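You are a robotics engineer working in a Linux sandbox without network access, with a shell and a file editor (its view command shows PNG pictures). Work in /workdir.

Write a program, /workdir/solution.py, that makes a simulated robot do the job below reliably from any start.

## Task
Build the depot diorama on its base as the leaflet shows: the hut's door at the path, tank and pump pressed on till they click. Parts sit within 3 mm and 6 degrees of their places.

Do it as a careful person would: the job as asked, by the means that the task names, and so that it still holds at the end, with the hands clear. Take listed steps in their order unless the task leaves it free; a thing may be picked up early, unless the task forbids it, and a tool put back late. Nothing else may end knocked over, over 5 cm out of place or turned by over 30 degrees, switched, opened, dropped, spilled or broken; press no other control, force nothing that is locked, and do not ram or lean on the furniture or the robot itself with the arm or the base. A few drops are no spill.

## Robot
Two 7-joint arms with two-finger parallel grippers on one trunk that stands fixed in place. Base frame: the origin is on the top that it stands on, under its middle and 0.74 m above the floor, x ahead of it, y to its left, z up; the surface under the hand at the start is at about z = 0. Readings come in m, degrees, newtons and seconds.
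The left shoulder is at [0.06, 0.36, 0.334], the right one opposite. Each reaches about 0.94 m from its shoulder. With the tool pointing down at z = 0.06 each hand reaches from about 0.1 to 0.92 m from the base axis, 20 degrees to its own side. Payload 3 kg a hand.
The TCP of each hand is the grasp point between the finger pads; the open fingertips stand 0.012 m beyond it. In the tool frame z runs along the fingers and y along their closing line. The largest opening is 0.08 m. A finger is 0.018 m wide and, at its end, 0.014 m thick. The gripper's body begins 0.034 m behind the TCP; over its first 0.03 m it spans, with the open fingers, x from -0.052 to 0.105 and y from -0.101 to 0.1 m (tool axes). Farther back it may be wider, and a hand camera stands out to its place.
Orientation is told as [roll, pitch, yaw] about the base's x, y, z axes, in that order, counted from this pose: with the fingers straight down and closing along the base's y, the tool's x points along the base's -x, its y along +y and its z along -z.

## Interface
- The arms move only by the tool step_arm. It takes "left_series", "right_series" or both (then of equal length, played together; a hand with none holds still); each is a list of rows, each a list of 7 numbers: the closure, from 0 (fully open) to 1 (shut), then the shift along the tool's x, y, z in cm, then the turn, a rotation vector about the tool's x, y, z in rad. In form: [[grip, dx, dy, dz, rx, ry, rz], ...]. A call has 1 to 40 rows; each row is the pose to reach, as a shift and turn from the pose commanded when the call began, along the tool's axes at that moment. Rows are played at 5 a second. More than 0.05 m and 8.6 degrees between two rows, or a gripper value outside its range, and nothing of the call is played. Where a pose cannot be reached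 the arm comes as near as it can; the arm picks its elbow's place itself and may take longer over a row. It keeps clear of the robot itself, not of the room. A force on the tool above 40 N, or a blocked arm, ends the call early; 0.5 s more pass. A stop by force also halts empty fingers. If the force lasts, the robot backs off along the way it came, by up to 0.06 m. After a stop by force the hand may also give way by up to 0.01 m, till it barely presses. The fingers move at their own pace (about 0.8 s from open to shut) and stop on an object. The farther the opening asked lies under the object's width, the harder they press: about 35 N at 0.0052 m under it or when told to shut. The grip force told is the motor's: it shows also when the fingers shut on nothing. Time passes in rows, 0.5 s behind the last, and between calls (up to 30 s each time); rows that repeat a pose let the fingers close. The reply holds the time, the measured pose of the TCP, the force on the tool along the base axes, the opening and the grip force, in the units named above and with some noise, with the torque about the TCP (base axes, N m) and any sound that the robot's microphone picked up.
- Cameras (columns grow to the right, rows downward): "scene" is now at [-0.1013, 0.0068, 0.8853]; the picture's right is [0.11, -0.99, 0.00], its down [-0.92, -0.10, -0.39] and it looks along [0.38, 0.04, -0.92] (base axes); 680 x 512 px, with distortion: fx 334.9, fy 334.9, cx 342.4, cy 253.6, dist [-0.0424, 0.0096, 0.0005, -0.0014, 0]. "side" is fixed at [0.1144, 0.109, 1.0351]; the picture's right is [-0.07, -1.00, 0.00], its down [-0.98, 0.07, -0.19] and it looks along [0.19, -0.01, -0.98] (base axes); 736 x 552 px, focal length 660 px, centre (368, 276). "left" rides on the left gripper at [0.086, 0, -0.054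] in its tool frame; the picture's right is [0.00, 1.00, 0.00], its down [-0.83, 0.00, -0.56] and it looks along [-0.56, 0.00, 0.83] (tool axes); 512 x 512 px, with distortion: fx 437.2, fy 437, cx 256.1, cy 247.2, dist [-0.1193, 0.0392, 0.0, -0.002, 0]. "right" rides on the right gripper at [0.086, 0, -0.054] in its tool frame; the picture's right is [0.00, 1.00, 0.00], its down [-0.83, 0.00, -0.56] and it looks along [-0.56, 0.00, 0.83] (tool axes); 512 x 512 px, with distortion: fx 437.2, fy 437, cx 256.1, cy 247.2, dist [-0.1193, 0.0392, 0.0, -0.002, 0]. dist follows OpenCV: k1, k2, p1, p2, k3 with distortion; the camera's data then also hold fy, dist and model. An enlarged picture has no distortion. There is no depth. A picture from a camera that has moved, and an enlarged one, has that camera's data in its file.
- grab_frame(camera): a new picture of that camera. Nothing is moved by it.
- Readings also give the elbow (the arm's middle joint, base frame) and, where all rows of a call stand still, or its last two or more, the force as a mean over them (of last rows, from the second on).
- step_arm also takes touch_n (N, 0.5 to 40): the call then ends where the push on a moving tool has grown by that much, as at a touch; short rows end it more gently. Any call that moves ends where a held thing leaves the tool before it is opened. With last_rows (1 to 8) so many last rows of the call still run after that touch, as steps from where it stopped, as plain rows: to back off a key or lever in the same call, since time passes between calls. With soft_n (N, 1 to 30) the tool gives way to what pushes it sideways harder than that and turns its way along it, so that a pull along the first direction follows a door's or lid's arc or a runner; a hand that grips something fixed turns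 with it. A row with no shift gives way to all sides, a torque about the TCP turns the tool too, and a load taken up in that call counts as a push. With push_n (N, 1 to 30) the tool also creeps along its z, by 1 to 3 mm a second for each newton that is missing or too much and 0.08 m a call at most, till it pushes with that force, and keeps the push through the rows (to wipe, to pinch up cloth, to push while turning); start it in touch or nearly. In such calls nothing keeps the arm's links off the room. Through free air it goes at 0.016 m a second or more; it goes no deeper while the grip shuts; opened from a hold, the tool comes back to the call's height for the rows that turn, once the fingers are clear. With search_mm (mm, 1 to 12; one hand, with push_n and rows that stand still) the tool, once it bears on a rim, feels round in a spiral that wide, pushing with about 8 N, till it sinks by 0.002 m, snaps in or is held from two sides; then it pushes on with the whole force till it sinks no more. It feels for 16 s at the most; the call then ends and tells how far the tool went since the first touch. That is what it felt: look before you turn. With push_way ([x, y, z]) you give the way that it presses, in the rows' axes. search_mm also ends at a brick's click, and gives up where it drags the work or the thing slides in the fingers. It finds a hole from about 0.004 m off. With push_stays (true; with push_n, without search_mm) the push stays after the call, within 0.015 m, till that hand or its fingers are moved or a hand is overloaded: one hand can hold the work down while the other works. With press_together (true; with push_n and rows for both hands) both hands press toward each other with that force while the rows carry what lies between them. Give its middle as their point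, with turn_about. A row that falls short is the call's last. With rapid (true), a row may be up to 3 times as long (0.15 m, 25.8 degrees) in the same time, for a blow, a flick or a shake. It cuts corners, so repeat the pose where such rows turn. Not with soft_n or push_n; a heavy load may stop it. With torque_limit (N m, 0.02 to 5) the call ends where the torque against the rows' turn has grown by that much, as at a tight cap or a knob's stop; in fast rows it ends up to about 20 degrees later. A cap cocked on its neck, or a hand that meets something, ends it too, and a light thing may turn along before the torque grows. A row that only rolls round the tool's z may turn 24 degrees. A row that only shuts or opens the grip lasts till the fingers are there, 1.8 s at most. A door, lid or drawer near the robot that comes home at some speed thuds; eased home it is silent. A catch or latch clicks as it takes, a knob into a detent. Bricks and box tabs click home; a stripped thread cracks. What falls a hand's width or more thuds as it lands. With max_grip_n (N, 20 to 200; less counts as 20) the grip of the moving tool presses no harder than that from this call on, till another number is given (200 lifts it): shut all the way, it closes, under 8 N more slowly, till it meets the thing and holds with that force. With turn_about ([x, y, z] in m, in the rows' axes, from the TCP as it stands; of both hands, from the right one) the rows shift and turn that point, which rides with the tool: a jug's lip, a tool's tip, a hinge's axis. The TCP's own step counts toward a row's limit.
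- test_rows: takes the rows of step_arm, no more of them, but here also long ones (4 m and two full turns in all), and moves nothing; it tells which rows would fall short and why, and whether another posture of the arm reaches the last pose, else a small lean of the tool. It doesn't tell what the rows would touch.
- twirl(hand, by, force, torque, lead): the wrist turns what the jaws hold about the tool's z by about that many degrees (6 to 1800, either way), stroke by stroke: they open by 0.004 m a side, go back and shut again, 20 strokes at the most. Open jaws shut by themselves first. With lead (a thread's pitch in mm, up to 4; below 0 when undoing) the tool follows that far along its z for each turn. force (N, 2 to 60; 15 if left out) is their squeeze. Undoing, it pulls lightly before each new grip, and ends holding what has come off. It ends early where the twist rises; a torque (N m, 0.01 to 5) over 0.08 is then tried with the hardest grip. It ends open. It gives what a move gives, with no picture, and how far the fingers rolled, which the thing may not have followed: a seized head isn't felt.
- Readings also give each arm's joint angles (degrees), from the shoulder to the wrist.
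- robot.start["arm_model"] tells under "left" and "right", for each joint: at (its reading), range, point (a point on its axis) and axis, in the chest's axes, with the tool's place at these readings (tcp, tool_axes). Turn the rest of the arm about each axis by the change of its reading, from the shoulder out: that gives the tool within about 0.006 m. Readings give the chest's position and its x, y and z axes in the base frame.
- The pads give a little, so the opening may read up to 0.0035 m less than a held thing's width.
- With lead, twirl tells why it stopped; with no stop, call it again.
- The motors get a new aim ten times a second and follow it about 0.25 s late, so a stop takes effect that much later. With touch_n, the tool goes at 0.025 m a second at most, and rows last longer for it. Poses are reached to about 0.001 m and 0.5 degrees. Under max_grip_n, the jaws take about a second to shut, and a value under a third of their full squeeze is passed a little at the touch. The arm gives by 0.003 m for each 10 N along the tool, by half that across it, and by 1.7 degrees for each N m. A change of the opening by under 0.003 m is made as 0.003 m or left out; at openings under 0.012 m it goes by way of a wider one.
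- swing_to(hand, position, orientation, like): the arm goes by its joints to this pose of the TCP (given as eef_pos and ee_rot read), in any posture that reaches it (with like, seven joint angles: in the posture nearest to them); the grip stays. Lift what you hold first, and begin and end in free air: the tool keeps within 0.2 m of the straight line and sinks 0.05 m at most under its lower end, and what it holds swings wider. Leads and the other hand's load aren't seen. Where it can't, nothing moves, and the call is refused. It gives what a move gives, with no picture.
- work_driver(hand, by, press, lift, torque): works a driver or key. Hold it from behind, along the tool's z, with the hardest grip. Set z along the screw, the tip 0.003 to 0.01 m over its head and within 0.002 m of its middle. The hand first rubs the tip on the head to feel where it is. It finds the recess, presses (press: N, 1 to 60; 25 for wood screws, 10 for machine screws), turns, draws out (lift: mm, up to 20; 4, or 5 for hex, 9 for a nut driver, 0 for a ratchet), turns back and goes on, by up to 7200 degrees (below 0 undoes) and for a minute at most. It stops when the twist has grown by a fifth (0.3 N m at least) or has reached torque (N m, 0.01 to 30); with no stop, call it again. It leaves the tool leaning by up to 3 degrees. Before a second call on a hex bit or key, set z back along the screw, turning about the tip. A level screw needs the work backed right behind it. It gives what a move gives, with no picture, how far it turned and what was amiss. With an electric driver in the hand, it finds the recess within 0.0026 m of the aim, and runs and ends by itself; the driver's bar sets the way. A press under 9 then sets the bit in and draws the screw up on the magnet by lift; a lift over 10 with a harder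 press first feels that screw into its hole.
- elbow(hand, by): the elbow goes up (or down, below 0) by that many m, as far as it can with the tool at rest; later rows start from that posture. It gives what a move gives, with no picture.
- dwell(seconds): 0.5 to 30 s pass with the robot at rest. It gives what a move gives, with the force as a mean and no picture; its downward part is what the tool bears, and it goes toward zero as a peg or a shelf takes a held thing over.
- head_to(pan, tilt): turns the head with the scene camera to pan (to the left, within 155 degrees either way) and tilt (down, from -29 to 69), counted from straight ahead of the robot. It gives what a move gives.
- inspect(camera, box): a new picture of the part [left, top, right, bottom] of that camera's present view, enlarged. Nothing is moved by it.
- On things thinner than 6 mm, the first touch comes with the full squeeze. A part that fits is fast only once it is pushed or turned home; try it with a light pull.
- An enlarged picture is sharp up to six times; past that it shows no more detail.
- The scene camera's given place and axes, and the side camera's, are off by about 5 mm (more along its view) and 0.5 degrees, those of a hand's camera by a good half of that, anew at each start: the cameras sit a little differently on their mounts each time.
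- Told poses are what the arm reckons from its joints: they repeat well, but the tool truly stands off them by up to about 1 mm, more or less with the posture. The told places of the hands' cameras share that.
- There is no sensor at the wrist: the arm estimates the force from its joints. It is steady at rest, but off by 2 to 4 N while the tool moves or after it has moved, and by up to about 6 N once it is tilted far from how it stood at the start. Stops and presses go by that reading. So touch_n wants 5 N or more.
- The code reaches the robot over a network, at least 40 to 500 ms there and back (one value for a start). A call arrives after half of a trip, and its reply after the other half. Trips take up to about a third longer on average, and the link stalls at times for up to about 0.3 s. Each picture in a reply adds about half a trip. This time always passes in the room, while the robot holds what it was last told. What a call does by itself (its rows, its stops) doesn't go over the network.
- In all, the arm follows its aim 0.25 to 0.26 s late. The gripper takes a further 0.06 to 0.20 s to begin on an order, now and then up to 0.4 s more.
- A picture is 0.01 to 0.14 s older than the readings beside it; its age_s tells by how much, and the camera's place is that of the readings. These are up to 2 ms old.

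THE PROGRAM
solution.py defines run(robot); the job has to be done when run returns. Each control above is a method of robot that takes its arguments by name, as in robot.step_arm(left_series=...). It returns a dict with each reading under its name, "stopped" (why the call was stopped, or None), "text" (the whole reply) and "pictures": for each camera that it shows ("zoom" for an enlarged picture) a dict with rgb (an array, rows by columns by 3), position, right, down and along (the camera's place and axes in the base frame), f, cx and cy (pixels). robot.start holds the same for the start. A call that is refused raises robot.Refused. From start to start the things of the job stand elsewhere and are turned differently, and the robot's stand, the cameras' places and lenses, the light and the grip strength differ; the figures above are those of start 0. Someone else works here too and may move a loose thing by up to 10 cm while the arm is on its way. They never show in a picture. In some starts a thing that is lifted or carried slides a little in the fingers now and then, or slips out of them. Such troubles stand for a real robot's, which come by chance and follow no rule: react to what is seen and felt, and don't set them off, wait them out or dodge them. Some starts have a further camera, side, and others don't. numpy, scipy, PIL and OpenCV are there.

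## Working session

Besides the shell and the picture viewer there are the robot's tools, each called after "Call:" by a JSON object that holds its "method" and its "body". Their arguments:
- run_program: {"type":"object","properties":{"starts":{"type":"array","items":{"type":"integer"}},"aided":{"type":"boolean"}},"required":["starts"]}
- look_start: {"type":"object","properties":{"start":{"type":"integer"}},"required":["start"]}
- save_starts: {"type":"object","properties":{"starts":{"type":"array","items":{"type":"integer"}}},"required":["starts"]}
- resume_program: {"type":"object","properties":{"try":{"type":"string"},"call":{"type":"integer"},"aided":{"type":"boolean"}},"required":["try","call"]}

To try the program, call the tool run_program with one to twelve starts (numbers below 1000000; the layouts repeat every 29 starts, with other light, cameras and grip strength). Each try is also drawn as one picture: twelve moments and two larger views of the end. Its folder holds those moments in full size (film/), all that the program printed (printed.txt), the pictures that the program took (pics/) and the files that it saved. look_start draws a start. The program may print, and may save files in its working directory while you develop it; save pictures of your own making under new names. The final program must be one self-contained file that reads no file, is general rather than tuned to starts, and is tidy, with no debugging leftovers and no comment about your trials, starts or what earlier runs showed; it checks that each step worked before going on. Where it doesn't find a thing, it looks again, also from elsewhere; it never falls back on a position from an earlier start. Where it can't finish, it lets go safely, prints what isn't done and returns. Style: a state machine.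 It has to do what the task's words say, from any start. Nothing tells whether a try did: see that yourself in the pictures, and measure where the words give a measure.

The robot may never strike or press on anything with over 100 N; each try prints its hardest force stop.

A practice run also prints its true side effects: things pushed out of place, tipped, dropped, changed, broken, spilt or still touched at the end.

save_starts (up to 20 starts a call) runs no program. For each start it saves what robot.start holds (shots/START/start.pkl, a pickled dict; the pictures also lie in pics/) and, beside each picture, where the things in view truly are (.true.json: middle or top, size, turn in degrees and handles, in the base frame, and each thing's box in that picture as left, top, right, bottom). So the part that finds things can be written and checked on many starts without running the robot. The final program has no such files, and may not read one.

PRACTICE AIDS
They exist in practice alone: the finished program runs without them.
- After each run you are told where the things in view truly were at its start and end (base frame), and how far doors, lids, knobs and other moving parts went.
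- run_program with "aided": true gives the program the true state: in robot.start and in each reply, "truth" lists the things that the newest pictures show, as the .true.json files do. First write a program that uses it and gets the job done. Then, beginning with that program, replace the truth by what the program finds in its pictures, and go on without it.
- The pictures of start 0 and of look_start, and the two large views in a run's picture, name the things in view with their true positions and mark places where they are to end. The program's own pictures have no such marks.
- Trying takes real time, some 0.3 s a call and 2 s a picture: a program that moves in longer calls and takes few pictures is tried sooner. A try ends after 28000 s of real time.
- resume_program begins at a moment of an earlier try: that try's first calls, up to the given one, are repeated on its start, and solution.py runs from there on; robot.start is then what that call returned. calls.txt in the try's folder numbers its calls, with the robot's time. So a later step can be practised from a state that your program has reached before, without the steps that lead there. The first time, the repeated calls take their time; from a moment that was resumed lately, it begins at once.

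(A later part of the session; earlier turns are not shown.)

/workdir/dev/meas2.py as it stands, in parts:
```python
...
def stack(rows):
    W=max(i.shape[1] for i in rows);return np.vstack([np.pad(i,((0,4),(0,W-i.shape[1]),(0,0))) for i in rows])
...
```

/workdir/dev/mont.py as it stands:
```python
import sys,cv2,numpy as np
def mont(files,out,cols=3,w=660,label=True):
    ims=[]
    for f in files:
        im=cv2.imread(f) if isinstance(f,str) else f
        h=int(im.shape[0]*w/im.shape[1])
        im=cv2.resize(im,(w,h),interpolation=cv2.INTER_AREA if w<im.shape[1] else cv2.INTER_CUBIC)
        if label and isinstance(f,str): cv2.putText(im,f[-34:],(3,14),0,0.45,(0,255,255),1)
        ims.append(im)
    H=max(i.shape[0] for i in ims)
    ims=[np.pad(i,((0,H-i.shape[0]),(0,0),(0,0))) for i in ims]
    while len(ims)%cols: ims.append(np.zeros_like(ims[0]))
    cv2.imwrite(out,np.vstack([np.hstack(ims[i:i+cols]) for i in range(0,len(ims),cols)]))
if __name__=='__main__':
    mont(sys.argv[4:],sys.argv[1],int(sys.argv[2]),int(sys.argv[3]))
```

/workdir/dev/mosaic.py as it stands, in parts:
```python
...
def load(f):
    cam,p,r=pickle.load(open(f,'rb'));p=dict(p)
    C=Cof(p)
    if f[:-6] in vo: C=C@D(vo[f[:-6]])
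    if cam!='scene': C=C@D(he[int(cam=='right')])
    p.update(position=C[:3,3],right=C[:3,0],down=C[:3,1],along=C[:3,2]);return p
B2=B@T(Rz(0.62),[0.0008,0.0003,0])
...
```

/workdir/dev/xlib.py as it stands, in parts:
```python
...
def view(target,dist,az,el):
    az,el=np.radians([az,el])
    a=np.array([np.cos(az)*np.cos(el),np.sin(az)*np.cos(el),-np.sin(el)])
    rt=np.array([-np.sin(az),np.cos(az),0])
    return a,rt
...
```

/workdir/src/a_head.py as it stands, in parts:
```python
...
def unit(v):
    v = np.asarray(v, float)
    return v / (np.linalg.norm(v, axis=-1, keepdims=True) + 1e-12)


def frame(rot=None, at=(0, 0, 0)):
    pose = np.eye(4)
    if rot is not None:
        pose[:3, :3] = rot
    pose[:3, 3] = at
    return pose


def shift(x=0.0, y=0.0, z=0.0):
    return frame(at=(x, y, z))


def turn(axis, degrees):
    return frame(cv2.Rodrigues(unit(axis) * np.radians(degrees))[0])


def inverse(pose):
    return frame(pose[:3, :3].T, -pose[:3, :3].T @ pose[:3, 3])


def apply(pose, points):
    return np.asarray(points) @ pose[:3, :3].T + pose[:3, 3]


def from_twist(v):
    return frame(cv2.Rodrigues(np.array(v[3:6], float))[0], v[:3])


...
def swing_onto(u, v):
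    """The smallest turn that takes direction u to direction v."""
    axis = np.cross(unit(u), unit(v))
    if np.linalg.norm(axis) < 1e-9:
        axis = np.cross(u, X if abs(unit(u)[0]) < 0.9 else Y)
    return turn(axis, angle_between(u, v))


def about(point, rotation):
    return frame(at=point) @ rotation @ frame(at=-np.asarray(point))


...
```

```bash
cd /workdir; cat > src/b_shapes.py <<'E'
# ------------------------------------------------------ solid models (in mm)

# Colour of a face that looks up, on a scale where the bare table is 128 grey.
PAINT = {
    'table': (128, 128, 128), 'ground': (130, 108, 78), 'grass': (74, 90, 50),
    'stone': (140, 137, 126), 'post': (66, 50, 38), 'plinth': (52, 38, 30),
    'hole': (22, 17, 12), 'steel': (125, 122, 120), 'board': (60, 76, 96),
    'holder': (140, 110, 72), 'wall': (170, 158, 120), 'frame': (175, 172, 168),
    'glass': (20, 30, 38), 'door': (38, 66, 40), 'tile': (104, 50, 42),
    'gable': (140, 126, 96), 'brick': (116, 76, 56), 'iron': (36, 35, 37),
    'timber': (72, 54, 40), 'tank': (76, 102, 122), 'hoop': (30, 34, 38),
    'red': (128, 42, 38), 'cream': (168, 158, 142), 'picket': (165, 160, 152),
    'fir': (36, 56, 35), 'bark': (60, 44, 33), 'foot': (115, 110, 102),
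    'paper': (150, 148, 144), 'rubber': (44, 44, 45), 'robot': (150, 150, 152),
}
MATERIALS = list(PAINT)
ALBEDO = np.array([PAINT[m] for m in MATERIALS], float)
FILM = 0.02


def block(x, y, z):
    return np.array(list(itertools.product(x, y, z)), float)


def slab(cx, cy, wx, wy, z0, z1):
    return block((cx - wx / 2, cx + wx / 2), (cy - wy / 2, cy + wy / 2), (z0, z1))


def lathe(profile, cx=0.0, cy=0.0, sides=16):
    a = np.arange(sides) * 2 * np.pi / sides
    widen = 2 / (1 + np.cos(np.pi / sides))
    return np.vstack([np.c_[cx + widen * r * np.cos(a), cy + widen * r * np.sin(a),
                            np.full(sides, z)] for r, z in profile])


def prism(outline, z0, z1):
    outline = np.reshape(outline, (-1, 2))
    return np.vstack([np.c_[outline, np.full(len(outline), z)] for z in (z0, z1)])


def rod(a, b, radius):
    a, b = np.array(a, float), np.array(b, float)
    along = lathe([(radius, 0), (radius, np.linalg.norm(b - a))], sides=6)
    return apply(swing_onto(Z, b - a), along) + a


def fan(material, outline, z):
    """A painted patch of any star shape, as thin triangles."""
    rim = np.reshape(outline, (-1, 2))
    return [(material, prism([rim.mean(0), p, q], z - FILM, z))
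            for p, q in zip(rim, np.roll(rim, 1, 0))]


class Solid:
    """A rigid body made of coloured convex pieces."""

    def __init__(self, pieces, spacing=3.0):
        self.hulls, self.materials, self.spacing = [], [], spacing * MM
        planes, edges, normals = [], [], []
        for material, points in pieces:
            points = np.unique(np.round(points, 4), axis=0) * MM
            hull = ConvexHull(points)
            _, first, face = np.unique(np.round(hull.equations * [1, 1, 1, 100], 3) + 0.0, axis=0,
                                       return_index=True, return_inverse=True)
            for i, k in itertools.product(range(len(face)), range(3)):
                j = hull.neighbors[i, k]
                if i < j and face[i] != face[j]:
                    edges.append(points[np.delete(hull.simplices[i], k)])
                    normals.append(hull.equations[[i, j], :3])
            planes.append(hull.equations[first])
            self.hulls.append(hull)
            self.materials.append(MATERIALS.index(material))
        self.materials = np.array(self.materials)
        self.corners = [h.points[h.vertices] for h in self.hulls]
        self.planes = np.vstack(planes)
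        self.plane_count = np.array([len(p) for p in planes])
        self.plane_start = np.cumsum(self.plane_count) - self.plane_count
        edges, normals = np.array(edges), np.array(normals)
        long_enough = np.linalg.norm(edges[:, 0] - edges[:, 1], axis=1) > 0.3 * MM
        self.edges, self.edge_normals = edges[long_enough], normals[long_enough]
        self.centres = np.array([(c.min(0) + c.max(0)) / 2 for c in self.corners])
        self.radii = np.array([np.linalg.norm(c - m, axis=1).max()
                               for c, m in zip(self.corners, self.centres)])
        points = np.vstack(self.corners)
        self.outer = points[ConvexHull(points).vertices]
        self.low, self.high = points.min(0), points.max(0)
        self.centre = (self.low + self.high) / 2
        self.radius = np.linalg.norm(points - self.centre, axis=1).max()
        self._skin = None

    def cast(self, origin, rays):
        """First hits of unit rays: their indices, depths, materials and normals."""
        to = self.centre - origin
        near = np.flatnonzero(to @ to - (rays @ to) ** 2 <= self.radius ** 2)
        to = self.centres - origin
        ray, piece = np.nonzero((to * to).sum(1) - (rays[near] @ to.T) ** 2 <= self.radii ** 2)
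        if not len(ray):
            return ray, np.zeros(0), ray, np.zeros((0, 3))
        ray, count = near[ray], self.plane_count[piece]
        start = np.cumsum(count) - count
        plane = np.arange(count.sum()) + np.repeat(self.plane_start[piece] - start, count)
        slope = np.einsum('ij,ij->i', self.planes[plane, :3], rays[np.repeat(ray, count)])
        slope[slope == 0] = 1e-12
        depth = -(self.planes[:, :3] @ origin + self.planes[:, 3])[plane] / slope
        entering = np.where(slope < 0, depth, -np.inf)
        enter = np.maximum.reduceat(entering, start)
        leave = np.minimum.reduceat(np.where(slope > 0, depth, np.inf), start)
        face = np.maximum.reduceat(np.where(entering == np.repeat(enter, count), plane, -1), start)
        hit = np.flatnonzero((enter < leave) & (enter > 0))
        hit = hit[np.lexsort((enter[hit], ray[hit]))]
        hit = hit[np.unique(ray[hit], return_index=True)[1]]
        return ray[hit], enter[hit], self.materials[piece[hit]], self.planes[face[hit], :3]

    def distance(self, points):
        """A lower bound of the points' distance from the body; below 0 inside."""
        beyond = points @ self.planes[:, :3].T + self.planes[:, 3]
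        return np.maximum.reduceat(beyond, self.plane_start, axis=1).min(1)

    @property
    def skin(self):
        """Points spread over the surface."""
        if self._skin is None:
            points = []
            for hull in self.hulls:
                for a, b, c in hull.points[hull.simplices]:
                    n, m = (int(np.linalg.norm(v - a) / self.spacing * 1.5) + 1 for v in (b, c))
                    u, v = np.meshgrid(np.linspace(0, 1, n + 1), np.linspace(0, 1, m + 1))
                    inside = u + v <= 1 + 1e-9
                    points.append(a + np.outer(u[inside], b - a) + np.outer(v[inside], c - a))
            points = np.vstack(points)
            points = points[np.argsort(-np.linalg.norm(points - self.centre, axis=1))]
            cells = np.round(points / self.spacing).astype(int)
            self._skin = points[np.unique(cells, axis=0, return_index=True)[1]]
        return self._skin


GROUND = 24.0
HUT = (-62.0, 42.0)
TOWER = (62.0, 56.0)
PUMP_PIN = (28.2, -28.0)
TREE_HOLE = (104.0, -6.0)
POLE_SOCKET = (-116.0, -34.0)
FENCE_SEATS = ((2.2, -82.0), (92.2, -82.0))
SQUARE = list(itertools.product((-1, 1), repeat=2))
LAWNS = (
    '-38.8 -84 -34.6 -92.1 -22 -94.7 -7.6 -95 8.1 -95.8 20 -93 34.4 -91.9 39.6 -87.9 41.8 -83.7 '
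    '40.6 -80.3 31.5 -76.7 9.1 -72.6 -7 -72.2 -31.2 -76.9 -38.2 -80.5',
    '133.8 -83.9 120.5 -76.6 98.9 -71.8 72.8 -73.9 56.4 -76.1 48.4 -79.8 49.8 -84.3 56.8 -91.7 '
    '71.2 -93.1 83.2 -95.2 99 -96.1 112.6 -94.8',
    '-115.2 -22.5 -126.4 -26.2 -131.3 -33 -134 -40 -136 -47.8 -133.2 -56.5 -126.8 -69.4 '
    '-119.9 -74.2 -113.3 -73.8 -110 -70.4 -106.2 -63.5 -101.8 -57.7 -102.8 -47.8 -102.5 -39.2 '
    '-104.9 -31.6 -109.2 -24.4',
    '-119.9 -74.2 -127.7 -77.2 -128.8 -80.6 -131.8 -84.2 -129.7 -87.8 -126.3 -91.2 -115.7 -94.8 '
    '-109.3 -94.8 -101.9 -93.2 -95.6 -88.2 -91.9 -84.1 -93.8 -80.4 -102.2 -75.4 -113.3 -73.8',
    '112.6 27 95.3 23.8 90.2 13 83.1 4.9 83 -20.7 89.2 -30.4 96.7 -38.4 103.6 -44.1 113.1 -45.2 '
    '120.3 -37.6 129.4 -32 133.8 -20.7 135.4 -7.7 131.8 4 129.2 16.2 119.9 19.8',
    '115.8 93.7 109.1 93 102.2 90.7 96.8 86.3 91.8 79.9 91.8 71.9 96.8 61 102.1 53 116.3 50.4 '
    '122.3 53.6 132.2 64.5 130.8 72.3 130.8 79.5 127.8 85.7',
    '6.1 95.4 0.7 92.8 -2.4 88.6 -4.6 76.9 -4.8 69.7 -2.8 63.4 5.7 58 10.9 57.2 19.2 64 21 69.5 '
    '20.4 82.3 18.2 87.6 15.5 91.2 10.3 95.6')


def make_base():
    paint, ring, hole = (GROUND + k * FILM for k in (1, 2, 3))
    pieces = [('plinth', slab(0, 0, 280, 204, 0, 10)), ('ground', slab(0, 0, 274, 198, 10, GROUND)),
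              ('stone', slab(*HUT, 94.2, 62.2, GROUND, paint)),
              ('stone', slab(*PUMP_PIN, 36.3, 26.2, GROUND, paint)),
              ('steel', lathe([(3.5, GROUND), (3.5, GROUND + 8), (2.5, GROUND + 10)], *PUMP_PIN)),
              ('ground', lathe([(7.5, paint), (7.5, ring)], *POLE_SOCKET)),
              ('hole', slab(*POLE_SOCKET, 12.6, 8.6, ring, hole))]
    pieces += [('stone', slab(HUT[0], -2.45 - 14.02 * k, 22.2, 11.3, GROUND, paint)) for k in range(7)]
    for lawn in LAWNS:
        pieces += fan('grass', [float(v) for v in lawn.split()], paint)
    holes = [(TOWER[0] + 17 * a, TOWER[1] + 17 * b, 3.25) for a, b in SQUARE]
    holes += [(x + side, y, 3.25) for x, y in FENCE_SEATS for side in (-28, 28)]
    for x, y, r in holes + [(*TREE_HOLE, 5.1)]:
        pieces += [('ground', lathe([(r + 1.55, paint), (r + 1.55, ring)], x, y)),
                   ('hole', lathe([(r, ring), (r, hole)], x, y))]
    for a, b in SQUARE:
        for xs, ys in (((-7, 7), (2.8, 7)), ((2.8, 7), (-7, 2.8)), ((-2.8, 2.8), (-2.8, 2.8)),
                       ((-7, -2.8), (-7, -2.8))):
            pieces.append(('post', block(HUT[0] + a * (50 + np.array(xs)),
                                         HUT[1] + b * (34 + np.array(ys)), (GROUND, 68))))
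    return Solid(pieces, 4)


def make_wall(length, windows):
    def painted(material, x, width, z0, z1, layer):
        return material, slab(x, 0, width, 5 + 0.2 * layer, z0, z1)
    pieces = [('wall', slab(0, 0, length, 5, 0, 56))]
    for x in windows:
        pieces.append(painted('frame', x, 20, 21, 43, 1))
        pieces += [painted('glass', x + 4.6 * a, 7.8, 27.6 + 5.1 * b, 36.4 + 5.1 * b, 2)
                   for a, b in SQUARE]
    if not windows:
        pieces += [painted('frame', 0, 26, 1, 48.5, 1), painted('door', 0, 21.5, 1, 46, 2)]
    return Solid(pieces)


def make_roof():
    def section(points, half):
        return np.array([(x, y, z) for x in (-half, half) for y, z in points], float)
    pieces = [('gable', section([(-37, 8), (37, 8), (0, 29)], 53.5)),
              ('gable', slab(0, 0, 93, 61, 0, 8)),
              ('brick', slab(0, 0, 22, 22, 22, 48)),
              ('hole', lathe([(5.3, 48), (5.3, 48 + FILM)]))]
    pieces += [('tile', section([(s * 40, 6.5), (s * 40.5, 7.6), (0, 30.5), (0, 29)], 55)) for s in (-1, 1)]
    return Solid(pieces)


def make_trestle():
    pieces = [('timber', slab(0, 0, 46, 46, 73, 85)),
              ('steel', lathe([(3.5, 85), (3.5, 93), (2.5, 95)]))]
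    for a, b in SQUARE:
        pieces.append(('timber', lathe([(1.7, 0), (2.9, 2), (2.9, 73)], 17 * a, 17 * b, 10)))
        pieces += [('timber', rod((17 * a, 17 * b, 22), (x, y, 68), 1))
                   for x, y in ((-17 * a, 17 * b), (17 * a, -17 * b))]
    return Solid(pieces)


def make_tank():
    pieces = [('tank', lathe([(22.3, 0), (22.3, 31)], sides=32)),
              ('tank', lathe([(23, 31), (23, 32), (0.5, 42)], sides=32)),
              ('hole', lathe([(4, -FILM), (4, 0)]))]
    pieces += [('hoop', lathe([(22.5, z - 1), (22.5, z + 1)], sides=32)) for z in (6, 16, 26)]
    return Solid(pieces)


def make_pump():
    return Solid([('red', lathe([(10.2, 0), (10.2, 4.5), (8.5, 6.5)])),
                  ('red', lathe([(8.5, 6.5), (8.5, 30.5)])),
                  ('cream', lathe([(8.65, 22.5), (8.65, 27.5)])),
                  ('red', lathe([(8.5, 30.5), (9.4, 31.7), (9.4, 36.5), (4, 39.5)])),
                  ('cream', lathe([(3, 39.5), (6.3, 41.3), (7.8, 45), (6.2, 49), (2, 51)], sides=12)),
                  ('hole', lathe([(4, -FILM), (4, 0)]))], 2)


def make_pipe():
    return Solid([('iron', lathe([(3.6, 0), (5, 1.8), (5, 34)])),
                  ('iron', lathe([(8.2, 34), (8.2, 35.7), (0.8, 41)]))], 2)


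def make_tree():
    return Solid([('bark', lathe([(3.4, 0), (4.7, 2), (4.7, 32)], sides=12)),
                  ('fir', lathe([(18, 30), (23, 36), (14, 80), (1, 126)]))])


def make_pole():
    pieces = [('foot', slab(0, 0, 12, 8, 0, 22)), ('bark', lathe([(3.6, 22), (3.1, 140)], sides=12))]
    for width, z, stands in ((40, 130, (10, 17)), (30, 116, (5, 12))):
        pieces.append(('bark', slab(0, 0, width, 3.5, z - 1.5, z + 1.5)))
        pieces += [('picket', lathe([(1.2, z + 1.5), (2, z + 4), (1.2, z + 7)], s * x, 0, 6))
                   for x in stands for s in (-1, 1)]
    return Solid(pieces, 2)


def make_fence():
    pieces = [('picket', lathe([(1.8, 0), (3, 2), (3, 47.5), (1.5, 50)], x, 0, 12)) for x in (-28, 28)]
    pieces += [('picket', slab(0, 0, 70, 2.5, z - 1.5, z + 1.5)) for z in (27, 41)]
    for k in (-5, -3, -2, -1, 0, 1, 2, 3, 5):
        outline = ((-2, 19), (2, 19), (2, 45), (0, 48), (-2, 45))
        pieces.append(('picket', np.array([(6.85 * k + x, y, z) for x, z in outline for y in (-2.2, 2.2)])))
    return Solid(pieces, 2)


def make_board(holders):
    a = np.radians(np.arange(0, 91, 30))
    rim = [(sx * (80 + 10 * c), sy * (140 + 10 * s)) for sx, sy in SQUARE for c, s in zip(np.cos(a), np.sin(a))]
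    return Solid([('board', prism(rim, 0, 8))] + [('holder', slab(x, y, wx, wy, 8, top))
                                                  for x, y, wx, wy, top in holders], 4)


def make_leaflet():
    side = ((-96, 0), (-96, 4), (88, 265), (96, 262), (96, 0))
    return Solid([('paper', np.array([(x, y, z) for x in (-210, 210) for y, z in side], float))], 8)


def make_finger():
    """The finger on the tool's +y side, with its pad's face at y = 0."""
    shank = np.vstack([block((-9, 9), (8.5, 14), (-8,)), block((-10.5, 10.5), (16, 26), (-25,))])
    return Solid([('rubber', block((-9, 9), (0, 9.5), (-8.5, 10))),
                  ('robot', block((-9, 9), (9.5, 14), (-8, 10))), ('robot', shank),
                  ('robot', block((-10.5, 10.5), (12, 26), (-36, -25)))])


WALL_SLOTS = (('window wall', 125), ('end wall', 73), ('door wall', 21), ('end wall', -31))
YARD_SLOTS = (('pole', -55, 125), ('fence', -39, -61), ('fence', -39, -121))
SOLIDS = {
    'base': make_base(), 'window wall': make_wall(94, (-22, 22)), 'door wall': make_wall(94, ()),
    'end wall': make_wall(62, (0,)), 'roof': make_roof(), 'pipe': make_pipe(),
    'trestle': make_trestle(), 'tank': make_tank(), 'pump': make_pump(), 'tree': make_tree(),
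    'pole': make_pole(), 'fence': make_fence(), 'leaflet': make_leaflet(),
    'hut board': make_board([(0, y + s, 52, 6, 22) for _, y in WALL_SLOTS for s in (-6, 6)]),
    'yard board': make_board([(-55, 125, 28, 24, 24), (49, 123, 26, 26, 24), (49, -121, 26, 26, 24),
                              (-39, -61, 76, 16, 22), (-39, -121, 76, 16, 22)]),
}
FINGER = make_finger()
PALM = Solid([('robot', block((-21, 21), (-101, 101), (-112, -35)))])
TABLE = Solid([('table', block((-200, 800), (-1500, 1500), (-30, 0)))])
E
cat > src/c_vision.py <<'E'
# ------------------------------------------------------------------ pictures

def tone(rgb):
    """Log brightness and two colour coordinates."""
    r, g, b = np.moveaxis(np.log(np.maximum(rgb, 0) + 8), -1, 0)
    return np.stack([(r + g + b) / 3, r - g, (r + g) / 2 - b], -1)


def unlike(seen, wanted, bright_slack=0.45):
    """How far seen tones are from wanted ones, as a sum of squares."""
    strength = np.hypot(wanted[..., 1], wanted[..., 2]) + 1e-6
    a, b = wanted[..., 1] / strength, wanted[..., 2] / strength
    d = seen - wanted
    return ((d[..., 0] / bright_slack) ** 2
            + ((d[..., 1] * a + d[..., 2] * b) / (0.07 + 0.3 * strength)) ** 2
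            + ((d[..., 1] * b - d[..., 2] * a) / (0.06 + 0.08 * strength)) ** 2)


class View:
    """A picture without distortion, with its camera's pose and colour balance."""

    def __init__(self, picture, correction=np.eye(4), gain=1.0):
        self.picture = picture
        self.f, self.middle = picture['f'], np.array([picture['cx'], picture['cy']])
        rgb = np.asarray(picture['rgb'])
        self.size = np.array(rgb.shape[1::-1])
        if picture.get('dist') is not None:
            lens = np.array([[self.f, 0, self.middle[0]], [0, picture.get('fy', self.f), self.middle[1]], [0, 0, 1]])
            ideal = lens.copy()
            ideal[1, 1] = self.f
            rgb = cv2.undistort(rgb, lens, np.asarray(picture['dist'], float), None, ideal)
        self.rgb = rgb
        axes = np.array([picture['right'], picture['down'], picture['along']]).T
        self.told = frame(Rotation.from_matrix(axes).as_matrix(), picture['position'])
        self.pose = self.told @ correction
        self.balance(gain)

    def balance(self, gain):
        self.image = cv2.GaussianBlur((self.rgb * gain).astype(np.float32), (0, 0), 0.7)
        self._tones = None

    @property
    def eye(self):
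        return self.pose[:3, 3]

    @property
    def tones(self):
        if self._tones is None:
            self._tones = tone(self.image)
        return self._tones

    def project(self, points):
        p = (np.asarray(points) - self.eye) @ self.pose[:3, :3]
        return p[..., :2] / np.maximum(p[..., 2:], 1e-3) * self.f + self.middle

    def rays(self, pixels):
        d = (np.asarray(pixels, float) - self.middle) / self.f
        return unit(np.concatenate([d, np.ones_like(d[..., :1])], -1) @ self.pose[:3, :3].T)

    def on_level(self, pixels, z):
        rays = self.rays(pixels)
        return self.eye + rays * ((z - self.eye[2]) / np.minimum(rays[..., 2:], -1e-3))

    def shows(self, points, border=4):
        pixels = self.project(points)
        return np.all((pixels >= border) & (pixels <= self.size - 1 - border), -1)

    def pixel_size(self, point):
        return np.linalg.norm(point - self.eye) / self.f

    def sample(self, pixels):
        pixels = pixels.astype(np.float32)
        return cv2.remap(self.image, pixels[..., 0], pixels[..., 1], cv2.INTER_LINEAR,
                         borderMode=cv2.BORDER_REPLICATE)


def trace(bodies, eye, rays):
    """What the rays meet first among (solid, pose) bodies: body, depth, material, normal."""
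    depth, body = np.full(len(rays), np.inf), np.full(len(rays), -1)
    material, normal = np.zeros(len(rays), int), np.tile(Z, (len(rays), 1))
    for k, (solid, pose) in enumerate(bodies):
        i, d, m, n = solid.cast(apply(inverse(pose), eye), rays @ pose[:3, :3])
        nearer = d < depth[i]
        i = i[nearer]
        body[i], depth[i], material[i], normal[i] = k, d[nearer], m[nearer], n[nearer] @ pose[:3, :3].T
    return body, depth, material, normal


def shaded(material, normal):
    return tone(ALBEDO[material] * np.interp(normal[:, 2], (-1, 0, 1), (0.35, 0.58, 1))[:, None])


class Outline:
    """Points on the edges that a body should show in a view, and the edges found near them."""

    def __init__(self, view, solid, pose, around, count):
        self.view = view
        eye = apply(inverse(pose), view.eye)
        facing = np.einsum('ijk,ik->ij', solid.edge_normals, eye - solid.edges[:, 0]) > 0
        sharp = np.einsum('ij,ij->i', solid.edge_normals[:, 0], solid.edge_normals[:, 1]) < 0.75
        edges = solid.edges[(facing[:, 0] != facing[:, 1]) | (facing[:, 0] & sharp)]
        ends = view.project(apply(pose, edges))
        inside = np.clip(ends, 0, view.size)
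        run = ends[:, 1] - ends[:, 0]
        step = max(3.0, np.linalg.norm(inside[:, 1] - inside[:, 0], axis=1).sum() / (3 * count))
        length = np.minimum(np.linalg.norm(run, axis=1), 3000)
        marks = np.diff(np.floor(np.r_[0, np.cumsum(length)] / step)).astype(int)
        edge = np.repeat(np.arange(len(edges)), marks)
        share = (np.arange(len(edge)) - np.repeat(np.cumsum(marks) - marks, marks) + 0.5) / marks[edge]
        points = edges[edge, 0] + share[:, None] * (edges[edge, 1] - edges[edge, 0])
        keep = view.shows(apply(pose, points))
        points, across = points[keep], unit(run[edge[keep]]) @ [[0, 1], [-1, 0]]

        bodies = [(solid, pose)] + list(around)
        offsets = apply(pose, points) - view.eye
        keep = trace(bodies, view.eye, unit(offsets))[1] > np.linalg.norm(offsets, axis=1) - 0.2 * MM
        points, across = points[keep], across[keep]
        pixels = view.project(apply(pose, points))
        sides = np.vstack([pixels - 1.6 * across, pixels + 1.6 * across])
        body, _, material, normal = trace(bodies, view.eye, view.rays(sides))
        own, tones = (body == 0).reshape(2, -1), shaded(material, normal).reshape(2, -1, 3)
        contrast = np.linalg.norm((tones[1] - tones[0]) * [1, 2, 2], axis=1)
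        keep = own.any(0) & ((contrast > 0.25) | ~own.all(0))
        self.points, self.across, self.pixels = points[keep], across[keep], pixels[keep]
        self.own, self.tones = own[:, keep], tones[:, keep]
        self.weight = np.clip(contrast[keep] / 0.4, 0.3, 1)
        self.scale = view.pixel_size(apply(pose, solid.centre))

    def search(self, reach):
        """Keeps, for each point, the best few edges within reach (pixels) across it."""
        steps = np.arange(-reach - 4, reach + 5)
        line = self.view.sample(self.pixels[:, None] + steps[:, None] * self.across[:, None])
        rise = (line[:, 2:] - line[:, :-2])[:, 2:-2]
        level = rise.mean(-1, keepdims=True)
        rise = np.sqrt(level[..., 0] ** 2 + 1.5 * ((rise - level) ** 2).sum(-1))
        before, at, after = rise[:, :-2], rise[:, 1:-1], rise[:, 2:]
        place = steps[4:-4] + np.clip((after - before) / (2 * (2 * at - before - after) + 1e-6), -0.5, 0.5)
        tones = tone(line)
        sides = np.array([tones[:, 2:-6], tones[:, 6:-2]])
        seen = (sides[1] - sides[0]) * [1, 2, 2]
        strength = np.linalg.norm(seen, axis=-1)
        agree = np.einsum('ijk,ik->ij', unit(seen), unit((self.tones[1] - self.tones[0]) * [1, 2, 2]))
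        wrong = unlike(sides, self.tones[:, :, None])
        wrong = np.where(self.own[:, :, None], wrong, np.minimum(wrong, 6) * 0.4).sum(0)
        merit = ((at >= before) & (at > after)) * np.clip((strength - 0.05) / 0.15, 0, 1)
        merit = merit * np.clip(0.7 + 0.6 * agree, 0.25, 1) / (1 + (wrong / 9) ** 2)
        best = np.argsort(-merit, axis=1)[:, :4]
        self.merit = np.take_along_axis(merit, best, 1)
        self.found = np.take_along_axis(place, best, 1) + (self.pixels * self.across).sum(1)[:, None]

    def misses(self, pose):
        return self.found - (self.view.project(apply(pose, self.points)) * self.across).sum(1)[:, None]

    def slopes(self, pose, pivot):
        """How the points move across their edges with a shift, and a turn about the pivot."""
        points, rot = apply(pose, self.points), self.view.pose[:3, :3]
        p = (points - self.view.eye) @ rot
        pull = np.c_[self.across, -(self.across * p[:, :2]).sum(1) / p[:, 2]] * (self.view.f / p[:, 2:]) @ rot.T
        return np.c_[pull, np.cross(points - pivot, pull)]


class Fit:
    """A pose found in pictures. Its information matrix is for shifts, and turns about the body's centre."""

    def __init__(self, pose, quality=0.0, information=None, points=0):
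        self.pose, self.quality, self.points = pose, quality, points
        self.information = np.zeros((6, 6)) if information is None else information


def leeway(sideways, up, tilt, spin):
    """The information matrix of a pose known to so many mm and degrees."""
    return np.diag(1 / np.r_[np.array([sideways, sideways, up]) * MM, np.radians([tilt, tilt, spin])] ** 2)


def offset_from(pose, start, centre):
    return np.r_[apply(pose, centre) - apply(start, centre),
                 cv2.Rodrigues(pose[:3, :3] @ start[:3, :3].T)[0].ravel()]


def nudged(pose, change, centre):
    return shift(*change[:3]) @ about(apply(pose, centre), from_twist(np.r_[0, 0, 0, change[3:]])) @ pose


def fit_pose(solid, start, views, around, reach, prior, anchor=None, count=300, slack=0.0):
    """Moves a body from start till its edges lie on those of the views.

    reach is how far off it may be (m); prior is what is known of its pose beside the views, about
    anchor; slack is how truly the model renders its outline (m).
    """
    pose, anchor = start, start if anchor is None else anchor
    for span in (reach, reach / 3, 0):
        outlines = [o for o in (Outline(v, solid, pose, around, count) for v in views) if len(o.points) > 4]
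        if not outlines:
            return Fit(start)
        for o in outlines:
            o.search(int(np.clip(max(span, 2 * slack) / o.scale + 3, 4, 90)))
        for width in np.geomspace(0.6, 0.04, 9):
            information, pull, matched = np.zeros((6, 6)), np.zeros(6), 0.0
            for o in outlines:
                sigma = max(0.7, width * span / o.scale, slack / o.scale)
                miss = o.misses(pose)
                like = o.merit * np.exp(-0.5 * (miss / sigma) ** 2)
                total = like.sum(1)
                weight = o.weight * total / (total + 0.2) / sigma ** 2 * min(1, 60 / len(total))
                slopes = o.slopes(pose, apply(pose, solid.centre))
                information += (slopes.T * weight) @ slopes
                pull += slopes.T @ (weight * (like * miss).sum(1) / (total + 1e-9))
                tight = max(1.3, (0.25 * MM + slack) / o.scale)
                matched += o.weight @ (o.merit * np.exp(-0.5 * (miss / tight) ** 2)).max(1)
            change = np.linalg.solve(information + prior, pull - prior @ offset_from(pose, anchor, solid.centre))
            pose = nudged(pose, change, solid.centre)
    return Fit(pose, matched / sum(o.weight.sum() for o in outlines), information,
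               sum(len(o.points) for o in outlines))
E
cat > dev/build.py <<'E'
import glob,sys
def build(out='solution.py',extra=None):
    s='\n\n'.join(open(f).read().rstrip('\n')+'\n' for f in sorted(glob.glob('/workdir/src/*.py')))
    if extra: s+='\n\n'+open(extra).read()
    open(out,'w').write(s)
if __name__=='__main__':
    build('/workdir/dev/sol.py')
    if len(sys.argv)>1: build('/workdir/solution.py',None if sys.argv[1]=='final' else sys.argv[1])
E
cat > dev/viz.py <<'E'
import sys; sys.path.insert(0,'/workdir/dev')
from sol import *
import pickle,time
from mont import mont
np.set_printoptions(precision=2,suppress=True,linewidth=170)
def draw(view,solid,pose,around=(),im=None,gain=1.25,slack=0):
    im=np.clip(view.image[...,::-1]*gain,0,255).astype(np.uint8).copy() if im is None else im
    o=Outline(view,solid,pose,around,600)
    if len(o.points)>0:
        o.search(6);ok=(o.merit*np.exp(-.5*(o.misses(pose)/max(1.3,(.00025+slack)/o.scale))**2)).max(1)>.35
        for p,k in zip(o.pixels,ok): cv2.circle(im,tuple((p*16).round().astype(int)),14,(0,255,0) if k else (0,0,255),-1,cv2.LINE_AA,4)
    return im
def show(P):
    return f"{(P[:3,3]*1000).round(2)} rpy{Rotation.from_matrix(P[:3,:3]).as_euler('xyz',degrees=True).round(2)}"
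KIND={'diorama base':'base','hut roof':'roof','stove pipe':'pipe','tower trestle':'trestle','telegraph pole':'pole','fir tree':'tree','picket fence':'fence','water tank':'tank','fuel pump':'pump','diorama leaflet':'leaflet','yard parts board':'yard board','hut parts board':'hut board','door wall':'door wall','end wall':'end wall','window wall':'window wall'}
def upright(t):
    k=KIND[t['name']];return frame(at=t['centre'])@turn(Z,t['yaw'])@shift(0,0,-t['size'][2]/2)
E
cat > dev/t_fit.py <<'E'
from viz import *
import glob
he,vo=pickle.load(open('dev/ba.pkl','rb'))
def V(f):
    cam,p,r=pickle.load(open(f,'rb'));return View(p,from_twist(he[int(cam=='right')]),128/np.array([128,126,120.]))
T0=pickle.load(open('dev/truth0.pkl','rb'))[0]
W={}
for t in T0:
    k=KIND[t['name']];W[k+'2' if k in W else k]=(SOLIDS[k],upright(t))
W['hut board']=(SOLIDS['hut board'],shift(.332,.425)@turn(Z,-94))
W['pump']=(SOLIDS['pump'],shift(.045,-.116,.0095)@turn(Z,-76)@turn(Y,91)@shift(0,0,-.0255))
W['pipe']=(SOLIDS['pipe'],shift(.491,-.18,.011)@turn(Z,160)@turn(Y,71)@shift(0,0,-.0205))
R='runs/007_start0/'
F={'base':'rbase0_?','roof':'roof?','pipe':'pipe?','trestle':'trestle?','pole':'pole?','tree':'tree?','fence2':'fence?','tank':'tank?','pump':'pump?','yard board':'yard?f','hut board':'walls?','door wall':'door?','window wall':'window?','end wall':'end?'}
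if __name__=='__main__':
  ims=[]
  for k in (sys.argv[1:] or F):
    vs=[V(f) for f in sorted(glob.glob(R+F[k]+'.pkl'))];around=[b for n,b in W.items() if n!=k]+[(TABLE,np.eye(4))]
    t=time.time();sl=.001 if k=='tree' else 0;f=fit_pose(*W[k],vs,around,.004,leeway(5,3,3,5),slack=sl);t=time.time()-t
    print(k,len(vs),f'q{f.quality:.2f} n{f.points} {t:.2f}s',show(f.pose));W[k]=(W[k][0],f.pose)
    i={'roof':2,'pipe':1,'trestle':1,'fence2':0,'pump':1,'hut board':3,'door wall':3,'window wall':1}.get(k,0)
    ims.append(draw(vs[i],*W[k],around,slack=sl))
  pickle.dump({k:v[1] for k,v in W.items()},open('dev/W0.pkl','wb'))
  mont(ims[:12],'/tmp/m1.png',4,480)
E
python3 dev/build.py; time python3 dev/t_fit.py
```

```text
base 4 q0.85 n729 0.17s [341.03 143.64  -0.31] rpy[ -0.02   0.04 -97.4 ]
roof 3 q0.60 n943 0.11s [119.24 163.29   1.41] rpy[ -0.89   1.24 140.79]
pipe 3 q0.72 n716 0.11s [ 508.98 -184.57    6.08] rpy[-12.06  70.5  152.15]
trestle 4 q0.62 n1365 0.28s [160.31   8.4   -0.05] rpy[ -0.08   0.38 146.17]
pole 4 q0.60 n1916 0.20s [457.78 -70.82   8.52] rpy[ -0.03  -0.32 -94.53]
tree 1 q0.68 n151 0.02s [ 424.33 -204.31   12.31] rpy[-0.36 -0.65 12.01]
fence2 5 q0.49 n1863 0.21s [273.53 -67.84   8.24] rpy[ -0.14   0.52 -94.84]
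tank 2 q0.41 n639 0.09s [ 343.34 -148.76    6.5 ] rpy[  1.68   2.41 160.14]
pump 2 q0.32 n825 0.07s [ 40.03 -90.23   9.73] rpy[-157.74   88.56  124.15]
yard board 2 q0.67 n1238 0.07s [ 331.65 -112.03   -0.73] rpy[  0.36   1.24 -94.76]
hut board 6 q0.61 n2903 0.17s [332.16 426.67  -1.26] rpy[  0.    -0.01 -94.2 ]
door wall 6 q0.56 n2812 0.23s [353.47 424.69   6.29] rpy[  0.44   0.17 -94.15]
window wall 6 q0.47 n3162 0.25s [457.44 416.75   6.46] rpy[  0.21   0.15 -94.13]
end wall 6 q0.43 n3093 0.21s [300.9  428.62   6.22] rpy[  0.02   0.44 -94.24]
real	0m3.671s
user	0m3.690s
sys	0m0.109s
```

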